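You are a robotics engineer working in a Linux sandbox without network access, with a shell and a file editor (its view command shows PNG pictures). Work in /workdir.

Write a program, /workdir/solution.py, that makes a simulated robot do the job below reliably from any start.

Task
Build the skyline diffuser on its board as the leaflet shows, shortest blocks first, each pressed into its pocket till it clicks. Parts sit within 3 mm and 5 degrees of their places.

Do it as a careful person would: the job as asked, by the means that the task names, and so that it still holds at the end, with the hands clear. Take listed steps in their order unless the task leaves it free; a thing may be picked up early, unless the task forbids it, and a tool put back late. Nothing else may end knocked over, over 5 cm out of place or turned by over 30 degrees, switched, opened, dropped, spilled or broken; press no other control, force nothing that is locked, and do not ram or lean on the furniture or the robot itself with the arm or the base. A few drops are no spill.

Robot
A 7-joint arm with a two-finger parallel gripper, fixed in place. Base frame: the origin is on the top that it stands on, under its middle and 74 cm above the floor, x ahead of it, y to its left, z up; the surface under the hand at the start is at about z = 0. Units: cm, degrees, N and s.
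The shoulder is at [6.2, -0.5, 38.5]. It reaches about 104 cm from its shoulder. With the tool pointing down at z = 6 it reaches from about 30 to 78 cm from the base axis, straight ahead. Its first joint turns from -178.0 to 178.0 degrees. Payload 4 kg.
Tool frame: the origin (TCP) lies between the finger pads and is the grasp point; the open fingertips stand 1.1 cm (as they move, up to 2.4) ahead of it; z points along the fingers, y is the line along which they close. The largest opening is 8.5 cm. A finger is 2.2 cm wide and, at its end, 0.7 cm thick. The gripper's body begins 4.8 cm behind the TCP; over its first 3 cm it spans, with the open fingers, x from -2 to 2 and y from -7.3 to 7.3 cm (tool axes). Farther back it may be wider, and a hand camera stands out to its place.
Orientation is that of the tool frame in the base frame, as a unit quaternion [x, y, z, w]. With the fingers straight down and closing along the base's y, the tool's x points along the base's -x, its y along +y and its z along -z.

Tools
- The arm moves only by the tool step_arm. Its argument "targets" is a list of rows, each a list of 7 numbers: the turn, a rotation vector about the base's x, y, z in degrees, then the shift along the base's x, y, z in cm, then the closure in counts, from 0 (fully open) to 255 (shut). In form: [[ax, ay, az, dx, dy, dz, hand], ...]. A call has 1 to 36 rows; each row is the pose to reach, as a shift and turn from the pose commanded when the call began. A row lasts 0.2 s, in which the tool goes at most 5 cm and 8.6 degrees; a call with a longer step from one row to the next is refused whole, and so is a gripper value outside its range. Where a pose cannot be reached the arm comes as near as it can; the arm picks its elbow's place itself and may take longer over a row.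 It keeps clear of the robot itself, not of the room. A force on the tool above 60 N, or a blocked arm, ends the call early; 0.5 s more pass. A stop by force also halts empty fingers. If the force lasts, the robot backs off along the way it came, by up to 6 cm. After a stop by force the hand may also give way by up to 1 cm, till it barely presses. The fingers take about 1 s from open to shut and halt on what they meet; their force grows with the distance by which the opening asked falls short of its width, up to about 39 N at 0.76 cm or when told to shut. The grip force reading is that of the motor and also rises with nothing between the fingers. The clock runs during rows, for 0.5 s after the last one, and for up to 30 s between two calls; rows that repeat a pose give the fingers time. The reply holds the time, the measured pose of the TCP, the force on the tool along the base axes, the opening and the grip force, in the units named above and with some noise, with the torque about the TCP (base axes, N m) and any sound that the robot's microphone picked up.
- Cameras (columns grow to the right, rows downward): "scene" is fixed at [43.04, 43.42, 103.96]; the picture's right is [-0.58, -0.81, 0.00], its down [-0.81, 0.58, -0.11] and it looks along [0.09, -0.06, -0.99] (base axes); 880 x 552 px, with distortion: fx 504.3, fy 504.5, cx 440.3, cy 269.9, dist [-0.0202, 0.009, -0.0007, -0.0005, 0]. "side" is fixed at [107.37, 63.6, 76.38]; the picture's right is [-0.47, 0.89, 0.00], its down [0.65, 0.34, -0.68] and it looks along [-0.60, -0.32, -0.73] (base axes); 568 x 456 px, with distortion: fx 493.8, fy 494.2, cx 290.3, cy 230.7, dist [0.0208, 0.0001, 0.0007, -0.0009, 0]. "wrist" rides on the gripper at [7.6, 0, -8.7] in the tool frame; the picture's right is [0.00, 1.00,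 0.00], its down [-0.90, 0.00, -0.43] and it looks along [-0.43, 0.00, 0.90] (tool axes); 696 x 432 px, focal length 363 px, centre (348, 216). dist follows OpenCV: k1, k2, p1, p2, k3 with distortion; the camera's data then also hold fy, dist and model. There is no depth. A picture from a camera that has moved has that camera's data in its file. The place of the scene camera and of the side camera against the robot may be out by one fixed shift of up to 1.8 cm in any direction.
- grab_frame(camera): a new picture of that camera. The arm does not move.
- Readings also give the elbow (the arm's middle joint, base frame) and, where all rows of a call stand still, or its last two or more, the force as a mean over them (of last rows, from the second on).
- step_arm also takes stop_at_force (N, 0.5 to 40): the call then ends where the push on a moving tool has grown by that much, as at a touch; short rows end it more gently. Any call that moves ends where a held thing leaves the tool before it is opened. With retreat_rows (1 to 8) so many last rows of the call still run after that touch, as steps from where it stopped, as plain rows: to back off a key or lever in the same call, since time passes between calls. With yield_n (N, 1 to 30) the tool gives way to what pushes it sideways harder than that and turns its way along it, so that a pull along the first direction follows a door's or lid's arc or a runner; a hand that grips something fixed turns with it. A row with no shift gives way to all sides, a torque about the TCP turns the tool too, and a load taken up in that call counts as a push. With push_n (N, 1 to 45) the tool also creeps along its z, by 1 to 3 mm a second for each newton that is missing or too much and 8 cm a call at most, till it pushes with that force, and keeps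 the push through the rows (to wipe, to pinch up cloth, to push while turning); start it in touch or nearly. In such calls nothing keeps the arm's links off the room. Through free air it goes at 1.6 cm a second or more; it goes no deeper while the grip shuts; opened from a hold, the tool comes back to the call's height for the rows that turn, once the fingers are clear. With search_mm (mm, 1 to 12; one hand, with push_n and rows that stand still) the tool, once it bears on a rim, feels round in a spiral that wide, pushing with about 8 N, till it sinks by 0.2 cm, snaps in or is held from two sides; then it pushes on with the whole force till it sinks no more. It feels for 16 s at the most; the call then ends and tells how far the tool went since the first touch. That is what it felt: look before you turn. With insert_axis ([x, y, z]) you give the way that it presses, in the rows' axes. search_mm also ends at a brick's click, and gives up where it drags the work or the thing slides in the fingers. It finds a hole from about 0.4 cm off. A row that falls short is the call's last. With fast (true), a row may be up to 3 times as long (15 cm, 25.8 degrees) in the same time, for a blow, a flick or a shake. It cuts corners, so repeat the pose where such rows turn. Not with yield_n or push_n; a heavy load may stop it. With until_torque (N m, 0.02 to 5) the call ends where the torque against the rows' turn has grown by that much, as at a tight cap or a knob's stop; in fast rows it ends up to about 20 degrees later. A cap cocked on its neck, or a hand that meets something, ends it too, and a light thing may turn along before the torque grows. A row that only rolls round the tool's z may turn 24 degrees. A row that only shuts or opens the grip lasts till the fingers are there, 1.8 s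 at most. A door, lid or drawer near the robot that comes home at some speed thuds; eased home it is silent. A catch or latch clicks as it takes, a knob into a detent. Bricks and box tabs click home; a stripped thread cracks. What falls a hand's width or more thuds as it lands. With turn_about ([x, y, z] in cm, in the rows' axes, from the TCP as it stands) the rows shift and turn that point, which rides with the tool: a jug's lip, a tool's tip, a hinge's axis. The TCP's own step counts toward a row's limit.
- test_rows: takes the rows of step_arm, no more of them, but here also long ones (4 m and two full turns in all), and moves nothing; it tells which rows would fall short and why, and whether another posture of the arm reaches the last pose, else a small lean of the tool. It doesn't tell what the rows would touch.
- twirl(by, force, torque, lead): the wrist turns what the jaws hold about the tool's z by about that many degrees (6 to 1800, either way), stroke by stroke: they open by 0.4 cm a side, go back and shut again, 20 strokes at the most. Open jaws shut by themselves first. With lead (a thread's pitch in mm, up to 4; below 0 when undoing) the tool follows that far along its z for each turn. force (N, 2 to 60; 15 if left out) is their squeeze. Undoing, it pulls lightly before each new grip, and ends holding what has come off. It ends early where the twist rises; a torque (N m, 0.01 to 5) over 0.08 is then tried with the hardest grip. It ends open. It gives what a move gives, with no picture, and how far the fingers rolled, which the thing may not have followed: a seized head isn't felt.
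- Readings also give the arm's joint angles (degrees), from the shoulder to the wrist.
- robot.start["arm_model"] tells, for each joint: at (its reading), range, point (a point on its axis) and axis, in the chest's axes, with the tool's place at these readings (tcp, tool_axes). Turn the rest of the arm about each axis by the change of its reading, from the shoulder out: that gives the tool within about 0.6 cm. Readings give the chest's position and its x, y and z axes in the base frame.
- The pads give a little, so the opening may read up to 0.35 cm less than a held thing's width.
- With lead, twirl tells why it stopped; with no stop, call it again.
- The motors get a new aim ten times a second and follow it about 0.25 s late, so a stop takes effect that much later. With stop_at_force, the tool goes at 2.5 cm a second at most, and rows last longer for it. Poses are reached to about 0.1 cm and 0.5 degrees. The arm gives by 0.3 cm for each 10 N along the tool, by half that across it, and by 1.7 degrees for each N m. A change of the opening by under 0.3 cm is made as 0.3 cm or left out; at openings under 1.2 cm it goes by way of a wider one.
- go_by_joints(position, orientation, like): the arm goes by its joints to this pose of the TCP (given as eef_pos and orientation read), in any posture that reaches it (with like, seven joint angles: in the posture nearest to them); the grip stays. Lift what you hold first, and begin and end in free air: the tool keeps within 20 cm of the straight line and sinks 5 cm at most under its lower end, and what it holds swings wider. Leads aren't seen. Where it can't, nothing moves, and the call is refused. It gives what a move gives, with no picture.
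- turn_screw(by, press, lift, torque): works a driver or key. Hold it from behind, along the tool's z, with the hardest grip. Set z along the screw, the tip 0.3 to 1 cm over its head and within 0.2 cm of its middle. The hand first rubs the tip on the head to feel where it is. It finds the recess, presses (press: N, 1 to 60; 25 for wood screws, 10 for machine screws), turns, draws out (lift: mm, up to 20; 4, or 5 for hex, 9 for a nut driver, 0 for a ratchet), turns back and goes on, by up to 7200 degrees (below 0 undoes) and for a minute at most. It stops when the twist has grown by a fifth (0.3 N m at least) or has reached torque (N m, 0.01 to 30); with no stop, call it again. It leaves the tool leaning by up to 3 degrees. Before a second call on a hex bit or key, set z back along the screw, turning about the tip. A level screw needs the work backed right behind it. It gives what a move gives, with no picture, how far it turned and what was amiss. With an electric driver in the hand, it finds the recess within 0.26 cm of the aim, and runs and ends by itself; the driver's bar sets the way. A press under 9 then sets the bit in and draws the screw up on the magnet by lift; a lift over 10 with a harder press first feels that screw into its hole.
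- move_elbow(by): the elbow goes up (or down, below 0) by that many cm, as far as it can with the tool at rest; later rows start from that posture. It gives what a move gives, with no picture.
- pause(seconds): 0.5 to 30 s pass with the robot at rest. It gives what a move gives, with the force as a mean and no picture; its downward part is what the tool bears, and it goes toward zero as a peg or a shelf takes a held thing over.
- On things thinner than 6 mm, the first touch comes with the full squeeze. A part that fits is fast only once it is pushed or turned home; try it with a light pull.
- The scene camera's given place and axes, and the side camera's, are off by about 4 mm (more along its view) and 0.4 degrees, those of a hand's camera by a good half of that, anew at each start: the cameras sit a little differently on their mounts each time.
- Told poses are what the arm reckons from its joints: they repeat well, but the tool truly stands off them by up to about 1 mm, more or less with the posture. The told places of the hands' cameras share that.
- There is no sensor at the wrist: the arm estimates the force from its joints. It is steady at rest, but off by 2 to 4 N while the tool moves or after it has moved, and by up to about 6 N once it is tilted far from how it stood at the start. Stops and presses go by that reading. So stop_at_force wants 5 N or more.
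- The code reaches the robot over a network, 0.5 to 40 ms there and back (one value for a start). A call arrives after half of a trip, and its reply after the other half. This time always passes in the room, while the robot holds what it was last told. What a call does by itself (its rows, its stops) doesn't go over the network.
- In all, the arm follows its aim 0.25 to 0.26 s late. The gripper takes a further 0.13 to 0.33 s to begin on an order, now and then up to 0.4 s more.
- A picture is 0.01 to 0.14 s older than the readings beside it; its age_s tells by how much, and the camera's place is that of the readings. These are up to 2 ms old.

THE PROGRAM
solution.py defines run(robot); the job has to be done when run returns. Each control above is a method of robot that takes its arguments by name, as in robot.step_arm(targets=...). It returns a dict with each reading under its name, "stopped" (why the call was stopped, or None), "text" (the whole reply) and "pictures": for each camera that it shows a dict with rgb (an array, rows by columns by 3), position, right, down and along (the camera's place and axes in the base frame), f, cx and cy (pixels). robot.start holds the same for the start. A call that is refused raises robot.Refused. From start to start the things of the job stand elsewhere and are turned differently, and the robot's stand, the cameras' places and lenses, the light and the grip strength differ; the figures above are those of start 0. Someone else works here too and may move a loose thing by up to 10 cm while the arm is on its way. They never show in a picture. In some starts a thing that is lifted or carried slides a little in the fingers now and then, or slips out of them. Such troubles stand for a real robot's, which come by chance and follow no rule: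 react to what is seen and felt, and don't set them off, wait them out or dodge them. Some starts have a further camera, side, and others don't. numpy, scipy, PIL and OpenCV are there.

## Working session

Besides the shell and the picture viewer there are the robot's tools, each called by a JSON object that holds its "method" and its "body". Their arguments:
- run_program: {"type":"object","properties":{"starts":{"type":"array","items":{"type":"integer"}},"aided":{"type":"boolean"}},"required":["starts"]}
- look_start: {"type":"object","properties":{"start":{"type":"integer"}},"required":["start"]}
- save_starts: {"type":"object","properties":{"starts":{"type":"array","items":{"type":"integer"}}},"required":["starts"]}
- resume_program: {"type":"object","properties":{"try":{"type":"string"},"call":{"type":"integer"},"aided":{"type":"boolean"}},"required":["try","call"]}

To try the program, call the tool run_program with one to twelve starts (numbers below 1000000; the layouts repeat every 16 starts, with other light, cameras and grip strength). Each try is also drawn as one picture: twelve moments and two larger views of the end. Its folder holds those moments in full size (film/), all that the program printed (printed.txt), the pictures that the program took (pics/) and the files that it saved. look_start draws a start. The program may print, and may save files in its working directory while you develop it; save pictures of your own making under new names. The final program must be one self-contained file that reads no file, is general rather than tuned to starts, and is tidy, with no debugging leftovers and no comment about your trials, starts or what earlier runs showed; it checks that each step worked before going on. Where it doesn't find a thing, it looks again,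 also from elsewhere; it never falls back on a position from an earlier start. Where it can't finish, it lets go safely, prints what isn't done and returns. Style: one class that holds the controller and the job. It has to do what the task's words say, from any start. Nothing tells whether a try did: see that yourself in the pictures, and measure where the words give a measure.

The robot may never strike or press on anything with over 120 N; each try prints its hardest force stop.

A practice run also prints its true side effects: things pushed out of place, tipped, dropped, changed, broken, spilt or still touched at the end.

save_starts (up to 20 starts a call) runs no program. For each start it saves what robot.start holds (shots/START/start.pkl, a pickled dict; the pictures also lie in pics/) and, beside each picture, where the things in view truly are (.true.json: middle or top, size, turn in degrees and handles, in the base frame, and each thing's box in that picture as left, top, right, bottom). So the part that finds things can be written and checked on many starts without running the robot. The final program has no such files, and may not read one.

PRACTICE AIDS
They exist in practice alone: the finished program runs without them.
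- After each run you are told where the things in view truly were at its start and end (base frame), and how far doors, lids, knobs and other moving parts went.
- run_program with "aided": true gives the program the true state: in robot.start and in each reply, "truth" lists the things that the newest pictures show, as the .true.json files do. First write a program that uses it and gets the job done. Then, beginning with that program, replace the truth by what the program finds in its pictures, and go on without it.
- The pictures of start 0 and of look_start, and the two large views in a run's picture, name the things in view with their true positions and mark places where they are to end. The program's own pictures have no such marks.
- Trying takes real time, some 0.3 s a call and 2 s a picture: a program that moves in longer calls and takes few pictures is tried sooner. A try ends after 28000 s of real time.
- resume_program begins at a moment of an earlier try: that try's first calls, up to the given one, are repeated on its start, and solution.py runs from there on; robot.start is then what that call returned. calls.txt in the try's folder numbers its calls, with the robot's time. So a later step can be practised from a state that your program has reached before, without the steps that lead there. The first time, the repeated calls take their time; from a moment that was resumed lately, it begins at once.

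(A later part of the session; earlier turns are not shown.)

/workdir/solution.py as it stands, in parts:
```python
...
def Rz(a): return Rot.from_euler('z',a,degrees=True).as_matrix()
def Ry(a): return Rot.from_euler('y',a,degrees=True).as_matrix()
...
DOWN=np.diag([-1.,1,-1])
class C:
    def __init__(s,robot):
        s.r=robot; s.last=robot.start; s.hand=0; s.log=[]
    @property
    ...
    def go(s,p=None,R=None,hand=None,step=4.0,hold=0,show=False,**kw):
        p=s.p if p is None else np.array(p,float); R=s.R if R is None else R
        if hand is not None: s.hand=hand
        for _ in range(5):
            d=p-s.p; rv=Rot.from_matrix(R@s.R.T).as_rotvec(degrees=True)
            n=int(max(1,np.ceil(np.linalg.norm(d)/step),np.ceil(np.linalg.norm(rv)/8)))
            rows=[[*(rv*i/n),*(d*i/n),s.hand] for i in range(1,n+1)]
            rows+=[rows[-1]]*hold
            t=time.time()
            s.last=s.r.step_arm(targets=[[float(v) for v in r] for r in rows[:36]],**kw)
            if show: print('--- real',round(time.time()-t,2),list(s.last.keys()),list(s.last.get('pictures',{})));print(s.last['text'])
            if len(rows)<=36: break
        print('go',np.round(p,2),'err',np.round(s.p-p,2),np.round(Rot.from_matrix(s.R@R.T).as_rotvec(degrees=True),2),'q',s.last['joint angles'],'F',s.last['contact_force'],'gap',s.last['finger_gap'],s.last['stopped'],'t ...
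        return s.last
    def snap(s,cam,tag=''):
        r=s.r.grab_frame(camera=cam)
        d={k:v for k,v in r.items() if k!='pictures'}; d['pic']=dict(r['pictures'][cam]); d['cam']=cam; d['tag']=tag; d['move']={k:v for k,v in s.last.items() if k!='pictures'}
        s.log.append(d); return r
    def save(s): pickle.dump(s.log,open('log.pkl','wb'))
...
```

```bash
cd /workdir; ls runs/002_start0 runs/002_start0/pics | head -30; cut -c1-420 runs/002_start0/printed.txt | head -50; head -8 runs/002_start0/calls.txt | cut -c1-200
```

```text
runs/002_start0:
calls.txt
film
film.png
log.pkl
pics
printed.txt
solution.py

runs/002_start0/pics:
000_scene.json
000_scene.png
000_side.json
000_side.png
000_wrist.json
000_wrist.png
003_wrist.json
003_wrist.png
007_wrist.json
007_wrist.png
009_wrist.json
009_wrist.png
011_wrist.json
011_wrist.png
013_wrist.json
013_wrist.png
015_side.json
015_side.png
016_wrist.json
016_wrist.png
['Refused', 'start']
--- real 0.58 ['stopped', 'text', 't', 'eef_pos', 'orientation', 'contact_force', 'ft_torque', 'finger_gap', 'grasp_force', 'joint angles', 'elbow', "joints allow a turn about the tool's z of", 'chest position', 'chest axes', 'truth', 'pictures'] []
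t: 1.1
eef_pos: [52.97, -11.96, 38.87]
orientation: [0.0, 1.0, -0.001, 0.0]
contact_force: [0.0, 0.3, -1.3]
ft_torque: [-0.06, 0.12, -0.27]
finger_gap: 8.52
grasp_force: 0.3
joint angles: [16.9, 30.8, 53.0, 78.9, -24.3, 82.1, -144.6]
elbow: [27.21, 5.61, 74.4]
joints allow a turn about the tool's z of: [60.0, -360.0]
chest position: [-0.01, 0.0, 38.49]
chest axes: [[1.0, 0.0, 0.0], [0.0, 1.0, 0.0], [0.0, 0.0, 1.0]]
go [ 53.   -11.98  38.84] err [-0.03  0.02  0.03] [0. 0. 0.] q [16.9, 30.8, 53.0, 78.9, -24.3, 82.1, -144.6] F [0.0, 0.3, -1.3] gap 8.52 None t 1.1
--- real 1.16 ['stopped', 'text', 't', 'eef_pos', 'orientation', 'contact_force', 'ft_torque', 'finger_gap', 'grasp_force', 'joint angles', 'elbow', "joints allow a turn about the tool's z of", 'chest position', 'chest axes', 'truth', 'pictures'] []
t: 4.2
eef_pos: [55.08, 21.83, 37.95]
orientation: [0.0, 1.0, 0.0, 0.0]
contact_force: [0.5, 0.3, -0.8]
ft_torque: [0.09, 0.31, -0.09]
finger_gap: 8.52
grasp_force: 0.1
joint angles: [55.4, 44.3, 69.1, 68.1, -40.7, 92.0, -175.2]
elbow: [23.7, 24.01, 68.2]
joints allow a turn about the tool's z of: [0.0, -360.0]
chest position: [-0.01, 0.0, 38.49]
chest axes: [[1.0, 0.0, 0.0], [0.0, 1.0, 0.0], [0.0, 0.0, 1.0]]
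go [55. 22. 38.] err [ 0.08 -0.17 -0.05] [0.11 0.   0.  ] q [55.4, 44.3, 69.1, 68.1, -40.7, 92.0, -175.2] F [0.5, 0.3, -0.8] gap 8.52 None t 4.2
taken ['stopped', 'text', 'taken', 'truth', 'pictures'] {'position': array([47.6 , 21.74, 46.61]), 'right': array([-4.e-04,  1.e+00, -9.e-04]), 'down': array([9.024e-01, 7.000e-04, 4.311e-01]), 'along': array([ 4.311e-01, -6.000e-04, -9.024e-01]), 'f': 362.8, 'cx': 348.0, 'cy': 216.0, 'age_s': 0.019}
{'stopped': None, 'text': 'would fall short: row 2 (row 2: joint 6, 7 at its end (1 is at the shoulder); short by 30.2 cm and 0.0 degrees; no clear posture reaches the last pose from here)', 'would fall short': 'row 2 (row 2: joint 6, 7 at its end (1 is at the shoulder); short by 30.2 cm and 0.0 degrees; no clear posture reaches the last pose from here)', 'truth': [{'name': 'diffuser board', 'centre': [55.2, 21.6, 2.
go [60. 22. 16.] err [0.   0.18 0.02] [-0.11  0.    0.  ] q [49.5, 62.1, 59.1, 75.7, -53.3, 71.1, -168.0] F [0.6, -0.1, 0.0] gap 8.52 None t 7.1
go [55. 22. 24.] err [-0.04 -0.03 -0.02] [-0.11  0.    0.  ] q [56.6, 52.4, 64.5, 83.0, -47.7, 74.6, -168.4] F [-1.1, 1.0, 0.3] gap 8.52 None t 8.6
go [55. 19. 20.] err [-0.11  2.23  2.9 ] [ 0.09  0.09 66.35] q [57.2, 87.1, 117.1, 84.6, -89.5, 117.3, -175.4] F [-1.6, 1.2, -1.2] gap 8.52 None t 10.6
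go [52. 22. 20.] err [ 2.89 -0.76  2.92] [ 1.7000e-01 -1.4000e-01  1.4635e+02] q [57.1, 87.0, 117.0, 84.6, -89.5, 117.3, -175.4] F [-1.4, 1.4, -1.2] gap 8.52 None t 11.3
go [66. 41. 32.] err [-11.11 -19.77  -9.08] [-42.97  -1.57 123.62] q [57.1, 87.1, 117.0, 84.6, -89.5, 117.3, -175.4] F [-1.5, 1.4, -1.2] gap 8.52 None t 12.0
go [66. 41. 32.] err [-11.11 -19.77  -9.09] [-42.97  -1.57 123.62] q [57.1, 87.1, 117.0, 84.6, -89.5, 117.3, -175.4] F [-1.3, 1.3, -1.0] gap 5.53 None t 13.3
go [66. 41. 32.] err [-11.11 -19.77  -9.09] [-42.97  -1.57 123.62] q [57.2, 87.1, 117.0, 84.6, -89.5, 117.3, -175.4] F [-1.5, 1.2, -1.2] gap 3.83 None t 14.6
go [66. 41. 32.] err [-11.11 -19.77  -9.09] [-26.03  24.43  37.19] q [57.2, 87.1, 117.0, 84.6, -89.5, 117.3, -175.4] F [-1.4, 1.2, -1.2] gap 8.48 None t 15.8
go [66. 41. 32.] err [-11.11 -19.77  -9.09] [-26.03  24.43  37.19] q [57.2, 87.1, 117.0, 84.6, -89.5, 117.3, -175.4] F [-1.4, 1.2, -1.2] gap 5.49 None t 17.1
go [66. 41. 32.] err [-11.11 -19.77  -9.09] [-26.03  24.43  37.19] q [57.2, 87.1, 117.0, 84.6, -89.5, 117.3, -175.4] F [-1.5, 1.3, -1.2] gap 3.87 None t 18.4
1 1.1 s step_arm
2 4.2 s step_arm
3 4.2 s grab_frame
4 4.2 s test_rows
5 7.1 s step_arm
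6 7.1 s grab_frame
7 8.6 s step_arm
8 8.7 s grab_frame
```

```bash
cd /workdir; cat >> base.txt <<'E'
class Kin:
    def __init__(s,start):
        m=start['arm_model']; s.q0=np.array(m['at']); s.lim=np.array(m['range'])
        o=np.array(start['chest position']); s.pt=np.array(m['point'])+o; s.ax=np.array(m['axis']); s.ax/=np.linalg.norm(s.ax,axis=1)[:,None]
        s.tcp=np.array(m['tcp'])+o; s.R0=Rot.from_matrix(np.array(m['tool_axes']).T).as_matrix()
    def fk(s,q):
        q=np.atleast_2d(q); R=np.tile(np.eye(3),(len(q),1,1)); t=np.zeros((len(q),3)); P=[];A=[]
        for j in range(7):
            P.append(R@s.pt[j]+t); A.append(R@s.ax[j])
            T=Rot.from_rotvec(np.radians(q[:,j]-s.q0[j])[:,None]*s.ax[j]).as_matrix()
            R=R@T; t=P[-1]-R@s.pt[j]
        return R@s.tcp+t,R@s.R0,np.stack(P,1),np.stack(A,1)
    def ik(s,p,R,q,lock=True,it=30):
        q=np.array(np.atleast_2d(q),float)
        for _ in range(it):
            pp,RR,P,A=s.fk(q)
            e=np.hstack([(p-pp)/30,Rot.from_matrix(R@RR.transpose(0,2,1)).as_rotvec()])
            J=np.concatenate([np.cross(A,pp[:,None]-P)/30,A],2).transpose(0,2,1)
            if lock: J[:,:,2]=0
            d=(J.transpose(0,2,1)@np.linalg.solve(J@J.transpose(0,2,1)+1e-4*np.eye(6),e[...,None]))[...,0]
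            q+=np.degrees(d/np.maximum(1,np.abs(d).max(1,keepdims=True)/0.5))
        return (q+180)%360-180,np.abs(e).max(1)
    def nominal(s,p,R):
        w=np.array(p)-31*R[:,2]; a=np.degrees(np.arctan2(w[1],w[0]-6))
        q=np.array([a,30,0,90,0,60,0.])
        pp,RR,_,_=s.fk(q); M=RR[0].T@R; q[6]=-np.degrees(np.arctan2(M[1,0]-M[0,1],M[0,0]+M[1,1]))
        q,e=s.ik(np.array(p),R,q); return q[0],e[0]
def gj(s,p,R):
    if not hasattr(s,'k'): s.k=Kin(s.r.start)
    q,e=s.k.nominal(p,R)
    t=time.time()
    s.last=s.r.go_by_joints(position=[float(v) for v in p],orientation=[float(v) for v in Rot.from_matrix(R).as_quat()],like=[float(v) for v in q])
    print('gj',np.round(p,2),'err',np.round(s.p-p,2),np.round(Rot.from_matrix(s.R@R.T).as_rotvec(degrees=True),2),'want',np.round(q),'q',s.last['joint angles'],s.last['stopped'],'t',s.last['t'],round(time.time()-t,1))
C.gj=gj
E
cp base.txt b.py; cat > t.py <<'E'
from b import *
np.set_printoptions(suppress=True,precision=2,linewidth=150)
st=pickle.load(open('shots/0/start.pkl','rb')); k=Kin(st)
for q in ([16.9,30.8,53.0,78.9,-24.3,82.1,-144.6],[55.4,44.3,69.1,68.1,-40.7,92.0,-175.2],[57.2,87.1,117.1,84.6,-89.5,117.3,-175.4],[0]*7):
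    p,R,P,A=k.fk(q); print(p,Rot.from_matrix(R).as_quat())
print(P[0],A[0])
print(k.ik(np.array([52.97,-11.96,38.87]),DOWN,k.q0,lock=False))
for yaw in (0,90,180,-90): print(yaw,k.nominal([55,0,10],Rz(yaw)@DOWN))
for s in range(16):
    st=pickle.load(open(f'shots/{s}/start.pkl','rb')); print(s,st['joint angles'],st['chest position'],np.array(st['chest axes']).ravel(),Kin(st).fk([0]*7)[2][0][[1,3,5]].ravel())
E
python3 t.py
```

```text
[[ 52.94 -11.92  38.86]] [[-0.  1. -0. -0.]]
[[55.09 21.88 37.95]] [[-0.  1. -0.  0.]]
[[54.87 21.25 22.92]] [[ 0.2   0.98  0.   -0.  ]]
[[  5.98   0.12 142.96]] [[ 0. -0.  1. -0.]]
[[  5.99   0.    25.66]
 [  5.99  -0.54  38.49]
 [  5.99  -1.18  59.53]
 [  5.98  -0.54  80.57]
 [  5.98   0.09 101.42]
 [  5.98   0.11 112.01]
 [  5.98   0.13 128.76]] [[ 0.  0.  1.]
 [ 0.  1.  0.]
 [-0. -0. -1.]
 [ 0.  1.  0.]
 [-0.  0. -1.]
 [ 0.  1.  0.]
 [-0.  0. -1.]]
(array([[  16.84,   30.87,   53.12,   78.82,  -24.47,   82.2 , -144.45]]), array([0.]))
0 (array([  -0.15,   47.72,    0.  ,   97.6 ,    0.  ,   34.67, -179.84]), np.float64(7.105427357601002e-16))
90 (array([ -0.15,  47.72,   0.  ,  97.61,   0.  ,  34.67, -89.85]), np.float64(4.736951571734001e-16))
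180 (array([-0.15, 47.71,  0.  , 97.62,  0.  , 34.66,  0.16]), np.float64(2.3684757858670006e-16))
-90 (array([-0.16, 47.72,  0.  , 97.62,  0.  , 34.66, 90.16]), np.float64(6.975086154993759e-16))
0 [16.4, 35.0, 50.9, 88.3, -28.1, 70.3, -140.9] [-0.01, 0.0, 38.49] [1. 0. 0. 0. 1. 0. 0. 0. 1.] [  5.99  -0.54  38.49   5.98  -0.54  80.57   5.98   0.11 112.01]
1 [-73.4, 38.4, 3.9, 80.2, -2.7, 61.4, -102.2] [-0.01, 0.01, 38.48] [ 1.  0.  0. -0.  1.  0.  0.  0.  1.] [  5.99  -0.53  38.48   5.99  -0.53  80.56   5.99   0.13 112.  ]
2 [72.6, 31.3, -5.7, 94.5, 3.6, 54.4, 100.3] [-0.0, 0.01, 38.47] [ 1. -0.  0.  0.  1.  0.  0.  0.  1.] [  6.    -0.52  38.47   6.    -0.52  80.55   5.99   0.13 111.98]
3 [-10.6, 31.5, 28.7, 86.7, -16.0, 65.9, -137.7] [0.01, 0.01, 38.49] [1. 0. 0. 0. 1. 0. 0. 0. 1.] [  6.01  -0.53  38.49   6.01  -0.53  80.57   6.01   0.12 112.  ]
4 [-28.8, 35.4, 18.6, 72.5, -11.1, 73.8, -132.8] [-0.01, -0.01, 38.48] [ 1.  0.  0. -0.  1.  0.  0.  0.  1.] [  5.99  -0.55  38.48   5.99  -0.54  80.56   5.99   0.11 111.99]
5 [9.6, 35.8, 42.9, 91.6, -26.5, 63.1, -139.8] [0.0, 0.01, 38.49] [ 1.  0.  0. -0.  1.  0.  0.  0.  1.] [  6.    -0.53  38.49   6.    -0.52  80.57   6.02   0.12 112.  ]
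6 [-15.0, 27.7, 25.4, 80.4, -11.9, 74.5, -139.0] [0.01, -0.01, 38.49] [1. 0. 0. 0. 1. 0. 0. 0. 1.] [  6.01  -0.55  38.49   6.01  -0.55  80.57   6.     0.11 112.01]
7 [18.5, 37.6, 45.9, 93.2, -29.7, 62.0, -144.2] [-0.04, -0.0, 38.48] [ 1.  0.  0. -0.  1.  0.  0.  0.  1.] [  5.96  -0.54  38.48   5.96  -0.54  80.56   5.95   0.11 112.  ]
8 [-36.3, 43.0, -65.8, 93.2, 41.0, 71.3, 142.3] [-0.0, 0.01, 38.48] [1. 0. 0. 0. 1. 0. 0. 0. 1.] [  6.    -0.53  38.48   5.99  -0.53  80.56   5.97   0.13 112.  ]
9 [-23.1, 35.9, -53.3, 81.0, 28.8, 77.3, 148.9] [-0.02, -0.0, 38.49] [1. 0. 0. 0. 1. 0. 0. 0. 1.] [  5.98  -0.53  38.49   5.97  -0.53  80.57   5.97   0.12 112.02]
10 [25.3, 34.4, 46.6, 96.9, -28.1, 61.1, -149.7] [-0.0, -0.01, 38.48] [1. 0. 0. 0. 1. 0. 0. 0. 1.] [  6.    -0.55  38.48   6.    -0.55  80.56   6.01   0.11 112.  ]
11 [-104.2, 26.4, 3.7, 83.1, -1.7, 70.5, -71.8] [0.0, 0.0, 38.48] [ 1.  0.  0. -0.  1.  0.  0.  0.  1.] [  6.    -0.54  38.48   6.    -0.54  80.56   6.01   0.12 112.  ]
12 [-29.0, 45.0, -61.2, 88.9, 41.0, 70.8, 141.0] [0.01, -0.02, 38.47] [1. 0. 0. 0. 1. 0. 0. 0. 1.] [  6.01  -0.56  38.47   6.01  -0.55  80.54   6.     0.1  111.98]
13 [-47.6, 37.7, 13.3, 80.3, -9.1, 63.0, -117.7] [-0.01, -0.01, 38.49] [1. 0. 0. 0. 1. 0. 0. 0. 1.] [  5.99  -0.55  38.49   5.99  -0.55  80.58   6.01   0.11 112.01]
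14 [9.4, 29.7, 46.1, 84.0, -21.8, 75.5, -141.7] [0.01, 0.0, 38.49] [1. 0. 0. 0. 1. 0. 0. 0. 1.] [  6.01  -0.54  38.49   6.01  -0.53  80.57   6.01   0.12 112.  ]
15 [48.7, 30.5, 0.2, 82.8, -0.1, 66.7, 131.6] [0.02, 0.02, 38.46] [1. 0. 0. 0. 1. 0. 0. 0. 1.] [  6.02  -0.51  38.46   6.02  -0.52  80.54   6.01   0.14 111.97]
```

```bash
cd /workdir; cat base.txt > solution.py; cat >> solution.py <<'E'
def run(robot):
    c=C(robot)
    c.go(c.p+[0,0,8])
    c.gj([55,22,38],Rz(180)@DOWN); c.snap('wrist','survey')
    for yaw,p in ((180,[50,22,16]),(180,[55,22,24]),(90,[55,25,18]),(270,[55,20,20]),(0,[59,22,18])):
        c.gj(p,Rz(yaw)@DOWN); c.go(p,Rz(yaw)@DOWN,hold=2); c.snap('wrist','board')
    c.go([59,22,40])
    # hand shape, seen from the side camera
    for yaw in (208,118,28):
        R=Rz(28)@Ry(30)@Rz(yaw-28)@DOWN
        c.gj([70,44,36],R)
        for hand in ((0,90,140) if yaw==208 else (140,)):
            c.go([70,44,36],R,hand=hand,hold=6); c.snap('side','hand'); c.snap('wrist','hand')
        c.snap('scene','hand')
    for yaw in (208,118):
        R=Rz(28)@Ry(-90)@Rz(yaw-28)@DOWN
        c.gj([62,48,60],R); c.go([62,48,60],R,hand=90,hold=6); c.snap('scene','hand'); c.snap('side','hand')
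    c.save()
E
```

```text
(no output)
```

{"method": "run_program", "body": {"starts": [0]}}

```text
start 0: the program crashed; ended at 40 s after 20 calls; force stops 0; side effects: none; picture: runs/003_start0/film.png
truly, at the start (base frame, cm): diffuser board middle [55.2, 21.6, 2.2], turned -174.0 degrees; yellow block middle [50.4, 42.1, 1.8], turned 108.0 degrees; yellow block middle [80.7, 38.2, 1.8], turned 165.0 degrees; yellow block middle [43.3, 40.9, 1.8], turned -149.0 degrees; yellow block middle [71.1, 13.5, 1.8], turned -154.0 degrees; teal block middle [70.4, 32.5, 1.9], turned 73.0 degrees; teal block middle [26.2, 26.9, 1.9], turned 110.0 degrees; teal block middle [41.3, 10.8, 3.0], turned 177.0 degrees; red block middle [60.7, 42.2, 4.3], turned -139.0 degrees; red block middle [78.0, 21.3, 4.3], turned -162.0 degrees; red block middle [39.5, 31.8, 4.3], turned -172.0 degrees; red block middle [73.9, 2.0, 4.3], turned 167.0 degrees; black block middle [32.6, 39.6, 5.5], turned 167.0 degrees; black block middle [77.0, 29.0, 5.5], turned -166.0 degrees; black block middle [37.6, 23.4, 5.5], turned -173.0 degrees; black block middle [33.4, 12.7, 5.5], turned 175.0 degrees
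truly, at the end (base frame, cm): diffuser board middle [55.2, 21.6, 2.2], turned -174.0 degrees; yellow block middle [50.4, 42.1, 1.8], turned 108.0 degrees; yellow block middle [80.7, 38.2, 1.8], turned 165.0 degrees; yellow block middle [43.3, 40.9, 1.8], turned -149.0 degrees; yellow block middle [71.1, 13.5, 1.8], turned -154.0 degrees; teal block middle [70.4, 32.5, 1.9], turned 73.0 degrees; teal block middle [26.2, 26.9, 1.9], turned 110.0 degrees; teal block middle [41.3, 10.8, 3.0], turned 177.0 degrees; red block middle [60.7, 42.2, 4.3], turned -139.0 degrees; red block middle [78.0, 21.3, 4.3], turned -162.0 degrees; red block middle [39.5, 31.8, 4.3], turned -172.0 degrees; red block middle [73.9, 2.0, 4.3], turned 167.0 degrees; black block middle [32.6, 39.6, 5.5], turned 167.0 degrees; black block middle [77.0, 29.0, 5.5], turned -166.0 degrees; black block middle [37.6, 23.4, 5.5], turned -173.0 degrees; black block middle [33.4, 12.7, 5.5], turned 175.0 degrees
  96.   0.  43. -26.] q [27.0, 41.4, 0.9, 95.9, -1.0, 42.6, -25.7] None t 10.6 1.0
go [50. 22. 16.] err [0.02 0.03 0.  ] [ 0.11 -0.   -0.11] q [27.0, 41.4, 0.9, 95.9, -1.0, 42.7, -25.7] F [-1.2, 1.2, -1.0] gap 8.52 None t 11.7
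gj [55 22 24] err [ 0.06 -0.04  0.04] [ 0.11 -0.11 -0.23] want [ 24.  39.   0.  81.   0.  59. -24.] q [24.6, 39.3, 1.1, 81.4, -0.9, 59.2, -23.4] None t 13.2 0.6
go [55. 22. 24.] err [-0.07  0.03 -0.03] [ 0.11 -0.    0.34] q [24.7, 39.3, 1.0, 81.6, -0.8, 59.1, -23.1] F [-1.3, 0.5, -1.5] gap 8.52 None t 14.4
gj [55 25 18] err [ 0.01 -0.03 -0.03] [0.   0.16 0.  ] want [  27.   45.    0.   82.    0.   53. -117.] q [26.8, 45.5, 0.0, 81.7, -0.1, 52.8, -116.7] None t 19.8 2.0
go [55. 25. 18.] err [ 0.02 -0.03 -0.02] [0.   0.16 0.  ] q [26.8, 45.5, 0.0, 81.7, -0.1, 52.8, -116.7] F [1.1, 2.3, 1.2] gap 8.52 None t 20.9
gj [55 20 20] err [-0.01  0.03  0.04] [ 0.    0.   -0.32] want [22. 42.  0. 86.  0. 53. 68.] q [22.1, 41.5, 0.1, 85.7, -0.1, 52.7, 67.7] None t 30.9 3.4
go [55. 20. 20.] err [-0.01  0.02  0.02] [0.   0.   0.16] q [22.0, 41.5, -0.1, 85.7, 0.1, 52.7, 68.1] F [-0.1, 1.6, 0.5] gap 8.52 None t 32.0
gj [59 22 18] err [0.   0.03 0.04] [ 0.11  0.11 -0.11] want [ 22.  48.   0.  76.   0.  56. 158.] q [22.6, 48.1, 0.5, 75.8, -0.6, 56.1, 157.9] None t 37.2 1.8
go [59. 22. 18.] err [-0.02  0.03 -0.08] [ 0.11  0.11 -0.11] q [22.6, 48.2, 0.5, 75.9, -0.6, 55.9, 157.9] F [-1.8, -0.5, 1.7] gap 8.52 None t 38.4
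go [59. 22. 40.] err [ 0.01 -0.09  0.09] [-0.   -0.11 -0.  ] q [22.5, 38.0, 0.4, 53.1, -0.4, 88.9, 157.8] F [-0.5, -0.7, -0.3] gap 8.52 None t 40.2
Traceback (most recent call last):
  File "solution.py", line 77, in run
    c.gj([70,44,36],R)
    ~~~~^^^^^^^^^^^^^^
  File "solution.py", line 64, in gj
    s.last=s.r.go_by_joints(position=[float(v) for v in p],orientation=[float(v) for v in Rot.from_matrix(R).as_quat()],like=[float(v) for v in q])
           ~~~~~~~~~~~~~~~~^^^^^^^^^^^^^^^^^^^^^^^^^^^^^^^^^^^^^^^^^^^^^^^^^^^^^^^^^^^^^^^^^^^^^^^^^^^^^^^^^^^^^^^^^^^^^^^^^^^^^^^^^^^^^^^^^^^^^^^^
Refused: it found no way there; nothing moved
```

```bash
cd /workdir; sed -i 's/Ry(30)/Ry(-40)/; s/\[70,44,36\]/[72,42,34]/g' solution.py; sed -i "s/        print('go',/        if s.v: print('go',/; s/    print('gj',/    if s.v: print('gj',/; s/s.log=\[\]/s.log=[]; s.v=False/" solution.py base.txt
```

```text
(no output)
```

{"method": "run_program", "body": {"starts": [0], "aided": true}}

```text
start 0: the program ran to its end; ended at 113 s after 48 calls; force stops 0; side effects: none; picture: runs/004_start0/film.png
truly, at the start (base frame, cm): diffuser board middle [55.2, 21.6, 2.2], turned -174.0 degrees; yellow block middle [50.4, 42.1, 1.8], turned 108.0 degrees; yellow block middle [80.7, 38.2, 1.8], turned 165.0 degrees; yellow block middle [43.3, 40.9, 1.8], turned -149.0 degrees; yellow block middle [71.1, 13.5, 1.8], turned -154.0 degrees; teal block middle [70.4, 32.5, 1.9], turned 73.0 degrees; teal block middle [26.2, 26.9, 1.9], turned 110.0 degrees; teal block middle [41.3, 10.8, 3.0], turned 177.0 degrees; red block middle [60.7, 42.2, 4.3], turned -139.0 degrees; red block middle [78.0, 21.3, 4.3], turned -162.0 degrees; red block middle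 [39.5, 31.8, 4.3], turned -172.0 degrees; red block middle [73.9, 2.0, 4.3], turned 167.0 degrees; black block middle [32.6, 39.6, 5.5], turned 167.0 degrees; black block middle [77.0, 29.0, 5.5], turned -166.0 degrees; black block middle [37.6, 23.4, 5.5], turned -173.0 degrees; black block middle [33.4, 12.7, 5.5], turned 175.0 degrees
truly, at the end (base frame, cm): diffuser board middle [55.2, 21.6, 2.2], turned -174.0 degrees; yellow block middle [50.4, 42.1, 1.8], turned 108.0 degrees; yellow block middle [80.7, 38.2, 1.8], turned 165.0 degrees; yellow block middle [43.3, 40.9, 1.8], turned -149.0 degrees; yellow block middle [71.1, 13.5, 1.8], turned -154.0 degrees; teal block middle [70.4, 32.5, 1.9], turned 73.0 degrees; teal block middle [26.2, 26.9, 1.9], turned 110.0 degrees; teal block middle [41.3, 10.8, 3.0], turned 177.0 degrees; red block middle [60.7, 42.2, 4.3], turned -139.0 degrees; red block middle [78.0, 21.3, 4.3], turned -162.0 degrees; red block middle [39.5, 31.8, 4.3], turned -172.0 degrees; red block middle [73.9, 2.0, 4.3], turned 167.0 degrees; black block middle [32.6, 39.6, 5.5], turned 167.0 degrees; black block middle [77.0, 29.0, 5.5], turned -166.0 degrees; black block middle [37.6, 23.4, 5.5], turned -173.0 degrees; black block middle [33.4, 12.7, 5.5], turned 175.0 degrees
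```

```bash
cd /workdir; cat > t.py <<'E'
from b import *
L=pickle.load(open('runs/004_start0/log.pkl','rb'))
for i,d in enumerate(L): print(i,d['cam'],d['tag'],d['move']['eef_pos'],d['move']['finger_gap'])
W=[d['pic']['rgb'][:,:,::-1] for d in L if d['cam']=='wrist']
cv2.imwrite('v/a.png',np.vstack([np.hstack([W[0],W[1]]),np.hstack([W[3],W[8]])]))
def proj(pic,P):
    P=np.atleast_2d(P)-pic['position']; x=P@pic['right']/(P@pic['along']); y=P@pic['down']/(P@pic['along'])
    return np.c_[x*pic['f']+pic['cx'],y*pic['f']+pic['cy']]
T=[]
for d in L:
    if d['tag']=='hand' and d['cam']!='wrist':
        p=np.array(d['move']['eef_pos']);R=Rot.from_quat(d['move']['orientation']).as_matrix()
        c=proj(d['pic'],p-R[:,2]*11)[0]; dist=(p-R[:,2]*11-d['pic']['position'])@d['pic']['along']; n=int(38*d['pic']['f']/dist)
        im=cv2.getRectSubPix(np.ascontiguousarray(d['pic']['rgb'][:,:,::-1]),(n,n),tuple(c))
        im=(255*(cv2.resize(im,(400,400),interpolation=cv2.INTER_CUBIC)/255)**0.55).astype(np.uint8); T.append(im)
cv2.imwrite('v/b.png',np.vstack([np.hstack(T[i*4:i*4+4]) for i in range(3)]))
E
python3 t.py
```

```text
0 wrist survey [55.01, 21.98, 37.99] 8.52
1 wrist board [50.03, 22.0, 16.06] 8.52
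2 wrist board [54.9, 22.01, 24.0] 8.52
3 wrist board [54.92, 25.02, 17.94] 8.52
4 wrist board [54.92, 19.97, 19.98] 8.52
5 wrist board [59.08, 22.0, 18.02] 8.52
6 side hand [72.12, 42.04, 34.01] 8.52
7 wrist hand [72.12, 42.04, 34.01] 8.52
8 side hand [71.95, 42.04, 33.98] 5.53
9 wrist hand [71.95, 42.04, 33.98] 5.53
10 side hand [71.96, 42.02, 34.01] 3.83
11 wrist hand [71.96, 42.02, 34.01] 3.83
12 scene hand [71.96, 42.02, 34.01] 3.83
13 side hand [71.98, 42.1, 34.06] 3.83
14 wrist hand [71.98, 42.1, 34.06] 3.83
15 scene hand [71.98, 42.1, 34.06] 3.83
16 side hand [72.05, 41.99, 34.03] 3.83
17 wrist hand [72.05, 41.99, 34.03] 3.83
18 scene hand [72.05, 41.99, 34.03] 3.83
19 scene hand [61.97, 48.04, 60.06] 5.53
20 side hand [61.97, 48.04, 60.06] 5.53
21 scene hand [62.0, 47.97, 59.94] 5.53
22 side hand [62.0, 47.97, 59.94] 5.53
```

View /workdir/v/a.png

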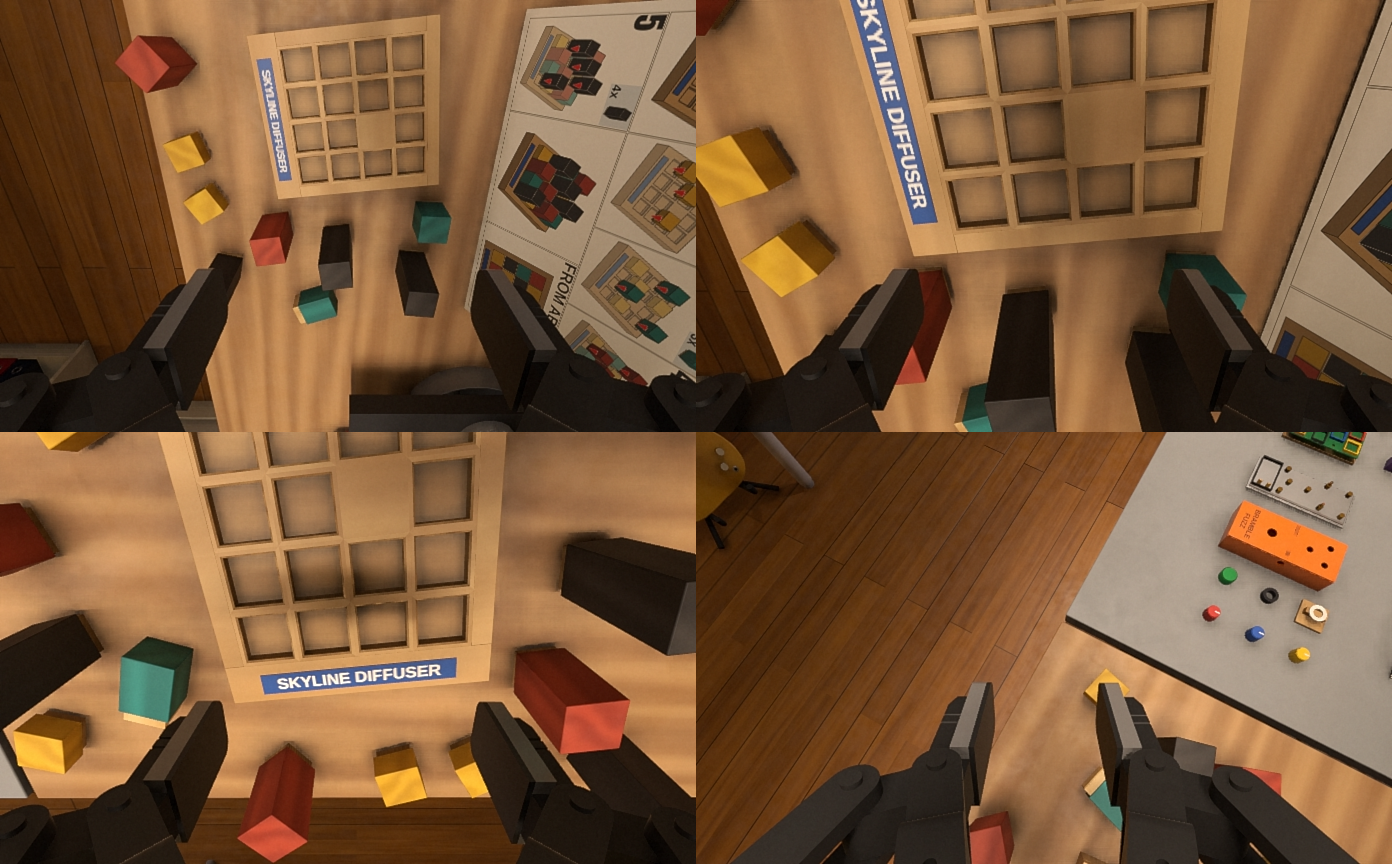

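View /workdir/v/b.png

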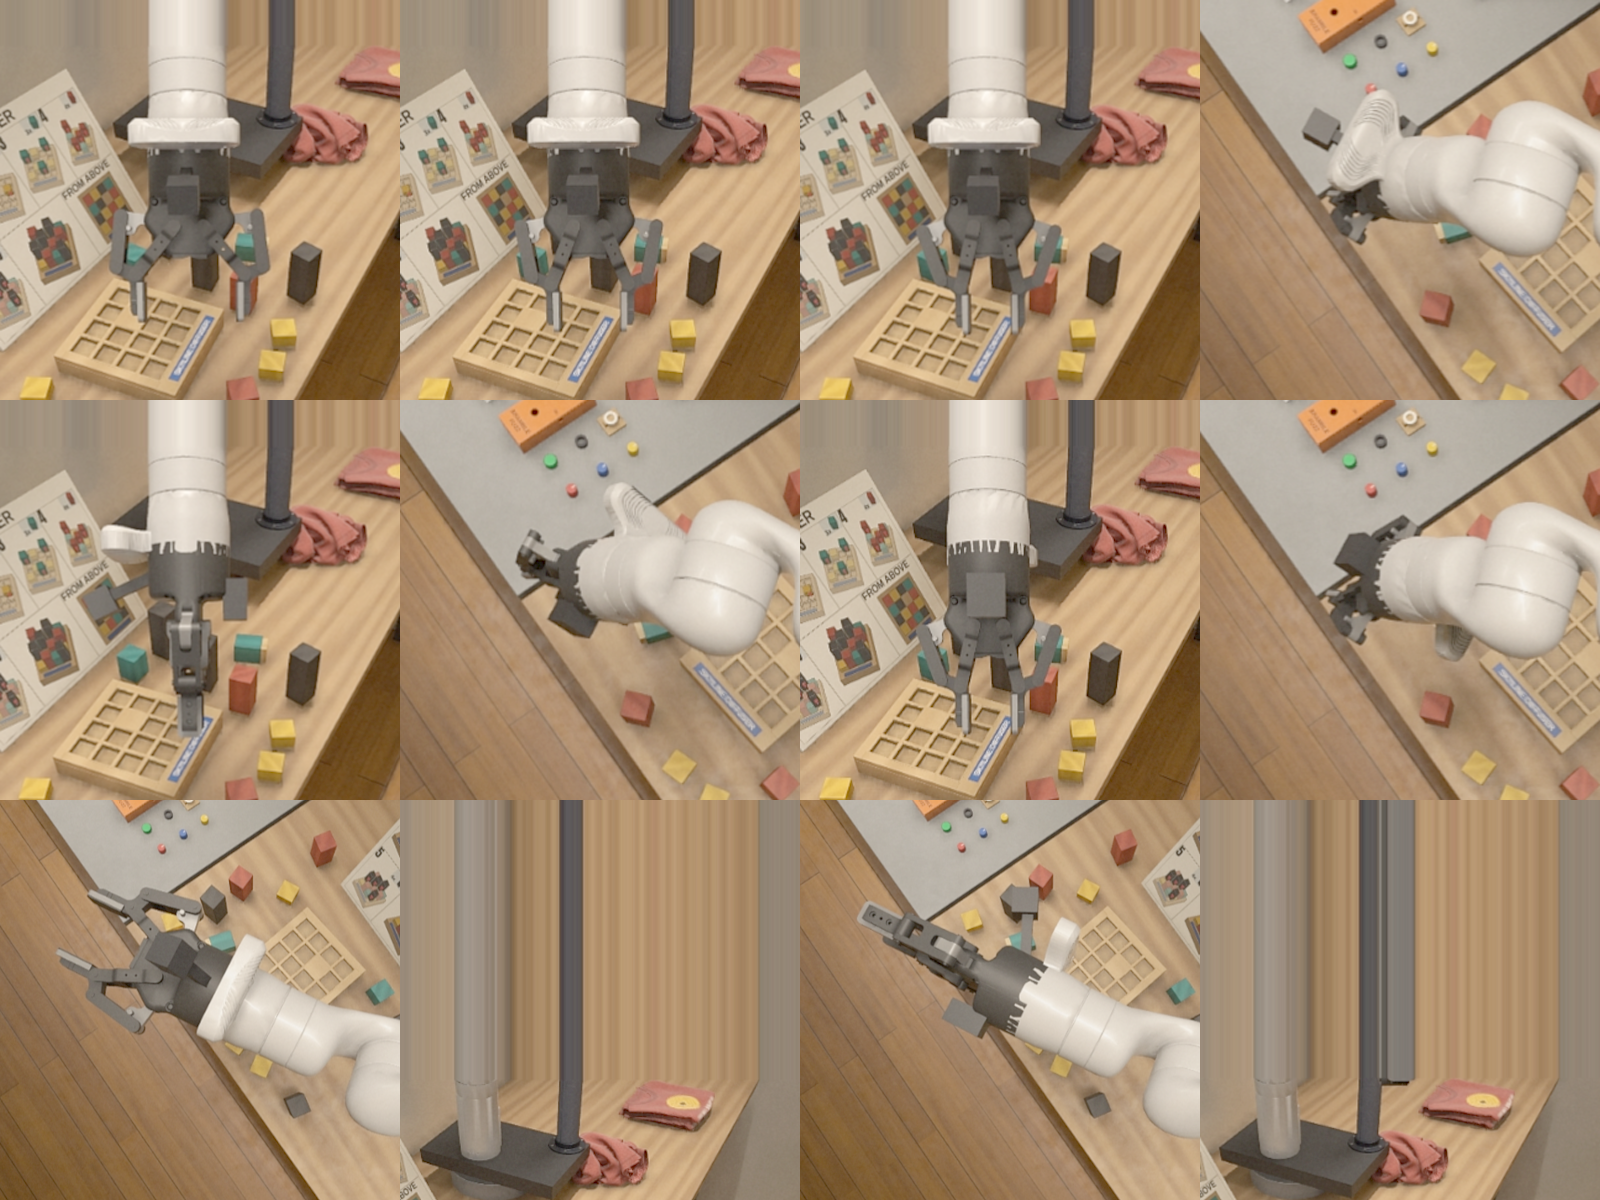

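```bash
cd /workdir; cat >> b.py <<'E'
def proj(pic,P):
    P=np.asarray(P,float)-pic['position']; z=P@pic['along']; x=P@pic['right']/z; y=P@pic['down']/z
    if 'dist' in pic:
        k1,k2,p1,p2,k3=pic['dist']; r=x*x+y*y; g=1+k1*r+k2*r*r+k3*r**3
        x,y=x*g+2*p1*x*y+p2*(r+2*x*x),y*g+p1*(r+2*y*y)+2*p2*x*y
    return np.stack([x*pic['f']+pic['cx'],y*pic.get('fy',pic['f'])+pic['cy']],-1)
def rect(pic,o,u,v,ur,vr,k,gamma=1,grid=1):
    a=np.arange(ur[0],ur[1],1/k); b=np.arange(vr[0],vr[1],1/k); A,B=np.meshgrid(a,b)
    uv=proj(pic,np.array(o)+A[...,None]*np.array(u)+B[...,None]*np.array(v)).astype(np.float32)
    im=cv2.remap(np.ascontiguousarray(pic['rgb'][:,:,::-1]),uv[...,0],uv[...,1],cv2.INTER_CUBIC)
    im=(255*(im/255)**gamma).astype(np.uint8)
    if grid:
        ov=im.copy()
        for x in range(int(np.ceil(ur[0])),int(ur[1])+1):
            if x%grid==0: X=int(round((x-ur[0])*k)); cv2.line(ov,(X,0),(X,9999),(0,255,0) if x else (0,0,255)); cv2.putText(im,str(x),(X+1,12),0,0.4,(255,255,255)); cv2.putText(ov,str(x),(X+1,12),0,0.4,(255,255,255))
        for y in range(int(np.ceil(vr[0])),int(vr[1])+1):
            if y%grid==0: Y=int(round((y-vr[0])*k)); cv2.line(ov,(0,Y),(9999,Y),(0,255,0) if y else (0,0,255)); cv2.putText(im,str(y),(1,Y-1),0,0.4,(255,255,255)); cv2.putText(ov,str(y),(1,Y-1),0,0.4,(255,255,255))
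        im=cv2.addWeighted(im,0.7,ov,0.3,0)
    return im
E
cat > t.py <<'E'
from b import *
L=pickle.load(open('runs/004_start0/log.pkl','rb'))
T=[]
for i,ax in ((6,1),(8,1),(13,0)):
    d=L[i];p=np.array(d['move']['eef_pos']);R=Rot.from_quat(d['move']['orientation']).as_matrix()
    T.append(rect(d['pic'],p,R[:,ax],R[:,2],(-11,11),(-24,5),26,0.55,2))
cv2.imwrite('v/a.png',np.hstack(T))
T=[]
for i in (2,4):
    R=Rz(-174)
    T.append(rect(L[i]['pic'],[55.2,21.6,4.4],R[:,0],-R[:,1],(-11,11),(-11.5,11.5),36,1,2))
cv2.imwrite('v/b.png',np.hstack(T))
E
python3 t.py
```

```text
(no output)
```

View /workdir/v/a.png

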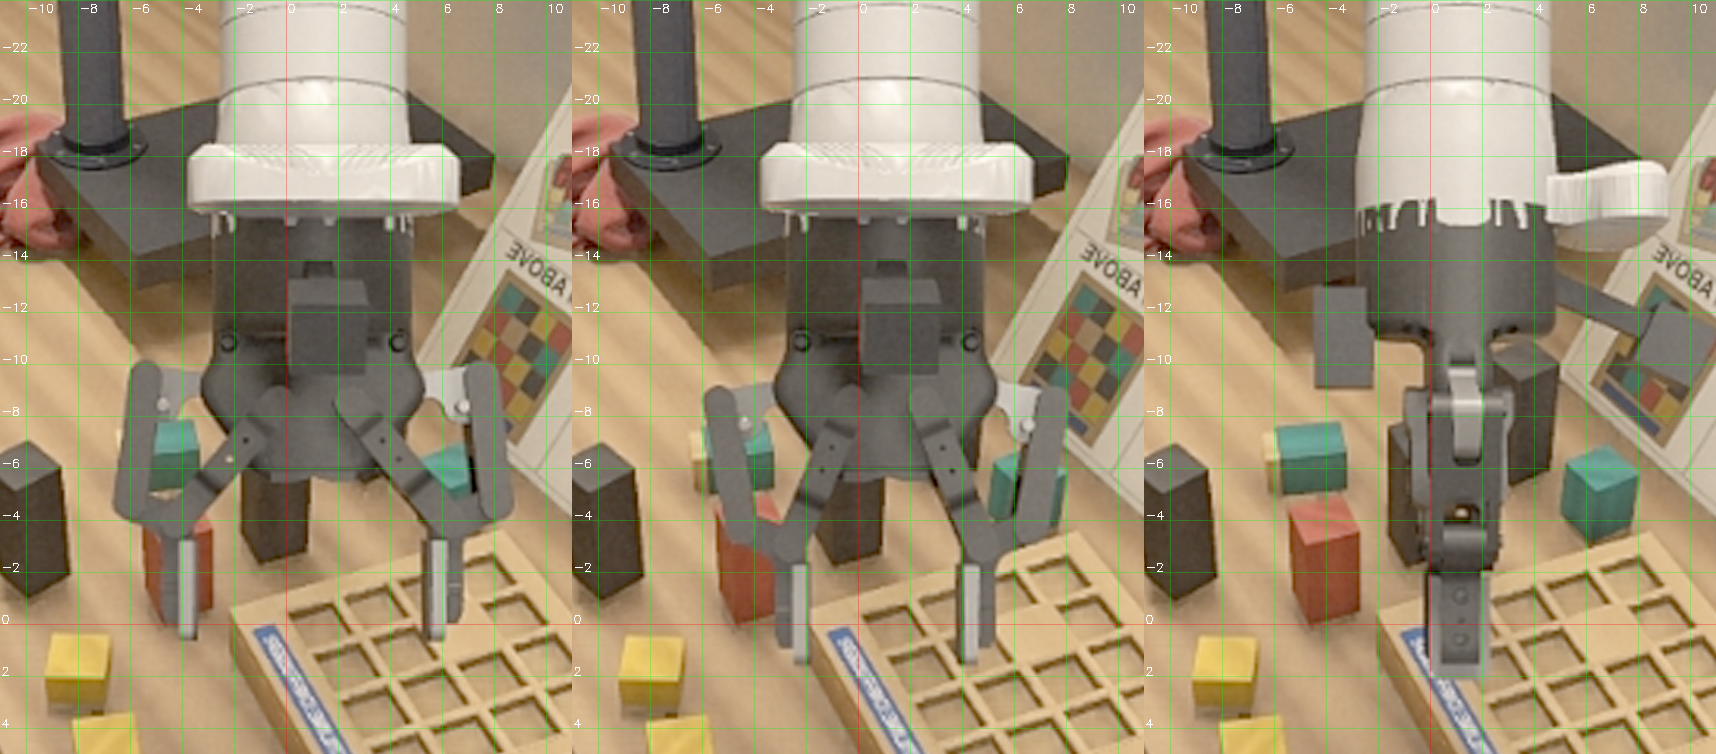

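View /workdir/v/b.png

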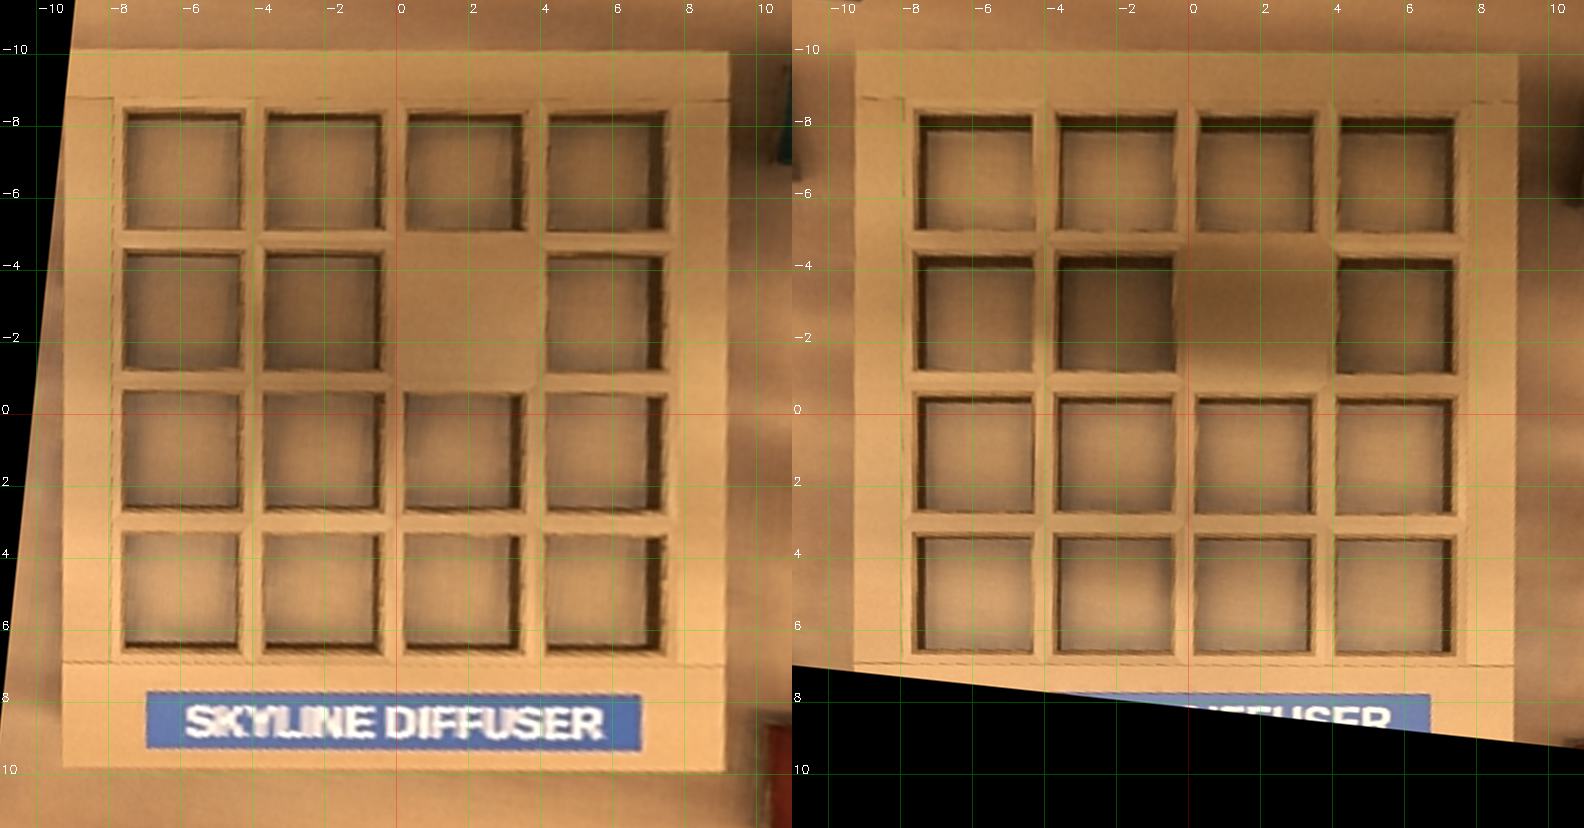

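```bash
cd /workdir; cat base.txt > solution.py; cat >> solution.py <<'E'
def run(robot):
    c=C(robot)
    c.go(c.p+[0,0,8])
    B=Rz(-174); b0=np.array([55.2,21.6,0])
    def pocket(r,k): return b0+B@[-6+4*k,6.8-4*r,0]
    def line(r): print(r['eef_pos'],r['contact_force'],r['ft_torque'],r['finger_gap'],r['stopped'],{k:v for k,v in r.items() if k not in ('stopped','text','t','eef_pos','orientation','contact_force','ft_torque','finger_gap','grasp_force','joint angles','elbow','chest position','chest axes','truth','pictures',"joints allow a turn about the tool's z of")})
    def truth(p):
        r=c.snap('wrist','ins')
        for t in r['truth']:
            if np.hypot(*(np.array(t['centre'])[:2]-p[:2]))<2 or 'board' in t['name']: print('   ',t['name'],t['centre'],t['yaw'],t['tilt'],t['foot_top_z'])
    for (x,y,h,yaw),cell,off in (((50.4,42.1,3.5,198),(2,1),(0,0)),((43.3,40.9,3.5,121),(2,3),(0.25,0)),((41.3,10.8,6,177),(3,2),(0,0.0))):
        R=Rz(yaw)@DOWN
        c.gj([x,y,22],R); c.go([x,y,h+9],R,hand=75,hold=2); c.snap('wrist','pre')
        c.go([x,y,h+0.4],R,hold=1,step=2); c.snap('wrist','around'); line(c.go(hand=255,hold=4)); print(c.last['grasp_force'])
        c.go([x,y,22],R); c.snap('wrist','held'); truth(np.array([x,y]))
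        P=pocket(*cell)+B@[*off,0]; R=B@DOWN
        c.gj(P+[0,0,22],R); c.go(P+[0,0,h+0.4+8],R,hold=2); c.snap('wrist','over'); c.go(P+[0,0,h+0.4+4.8],R,hold=2); line(c.last)
        print('pocket',P)
        for i in range(16):
            r=c.last=robot.step_arm(targets=[[0,0,0,0,0,-0.2,255]]*3); line(r)
            if abs(r['contact_force'][2])>35: break
        truth(P)
        c.go(hand=90,hold=4); c.go(P+[0,0,24],R); truth(P)
    c.save()
E
```

```text
(no output)
```

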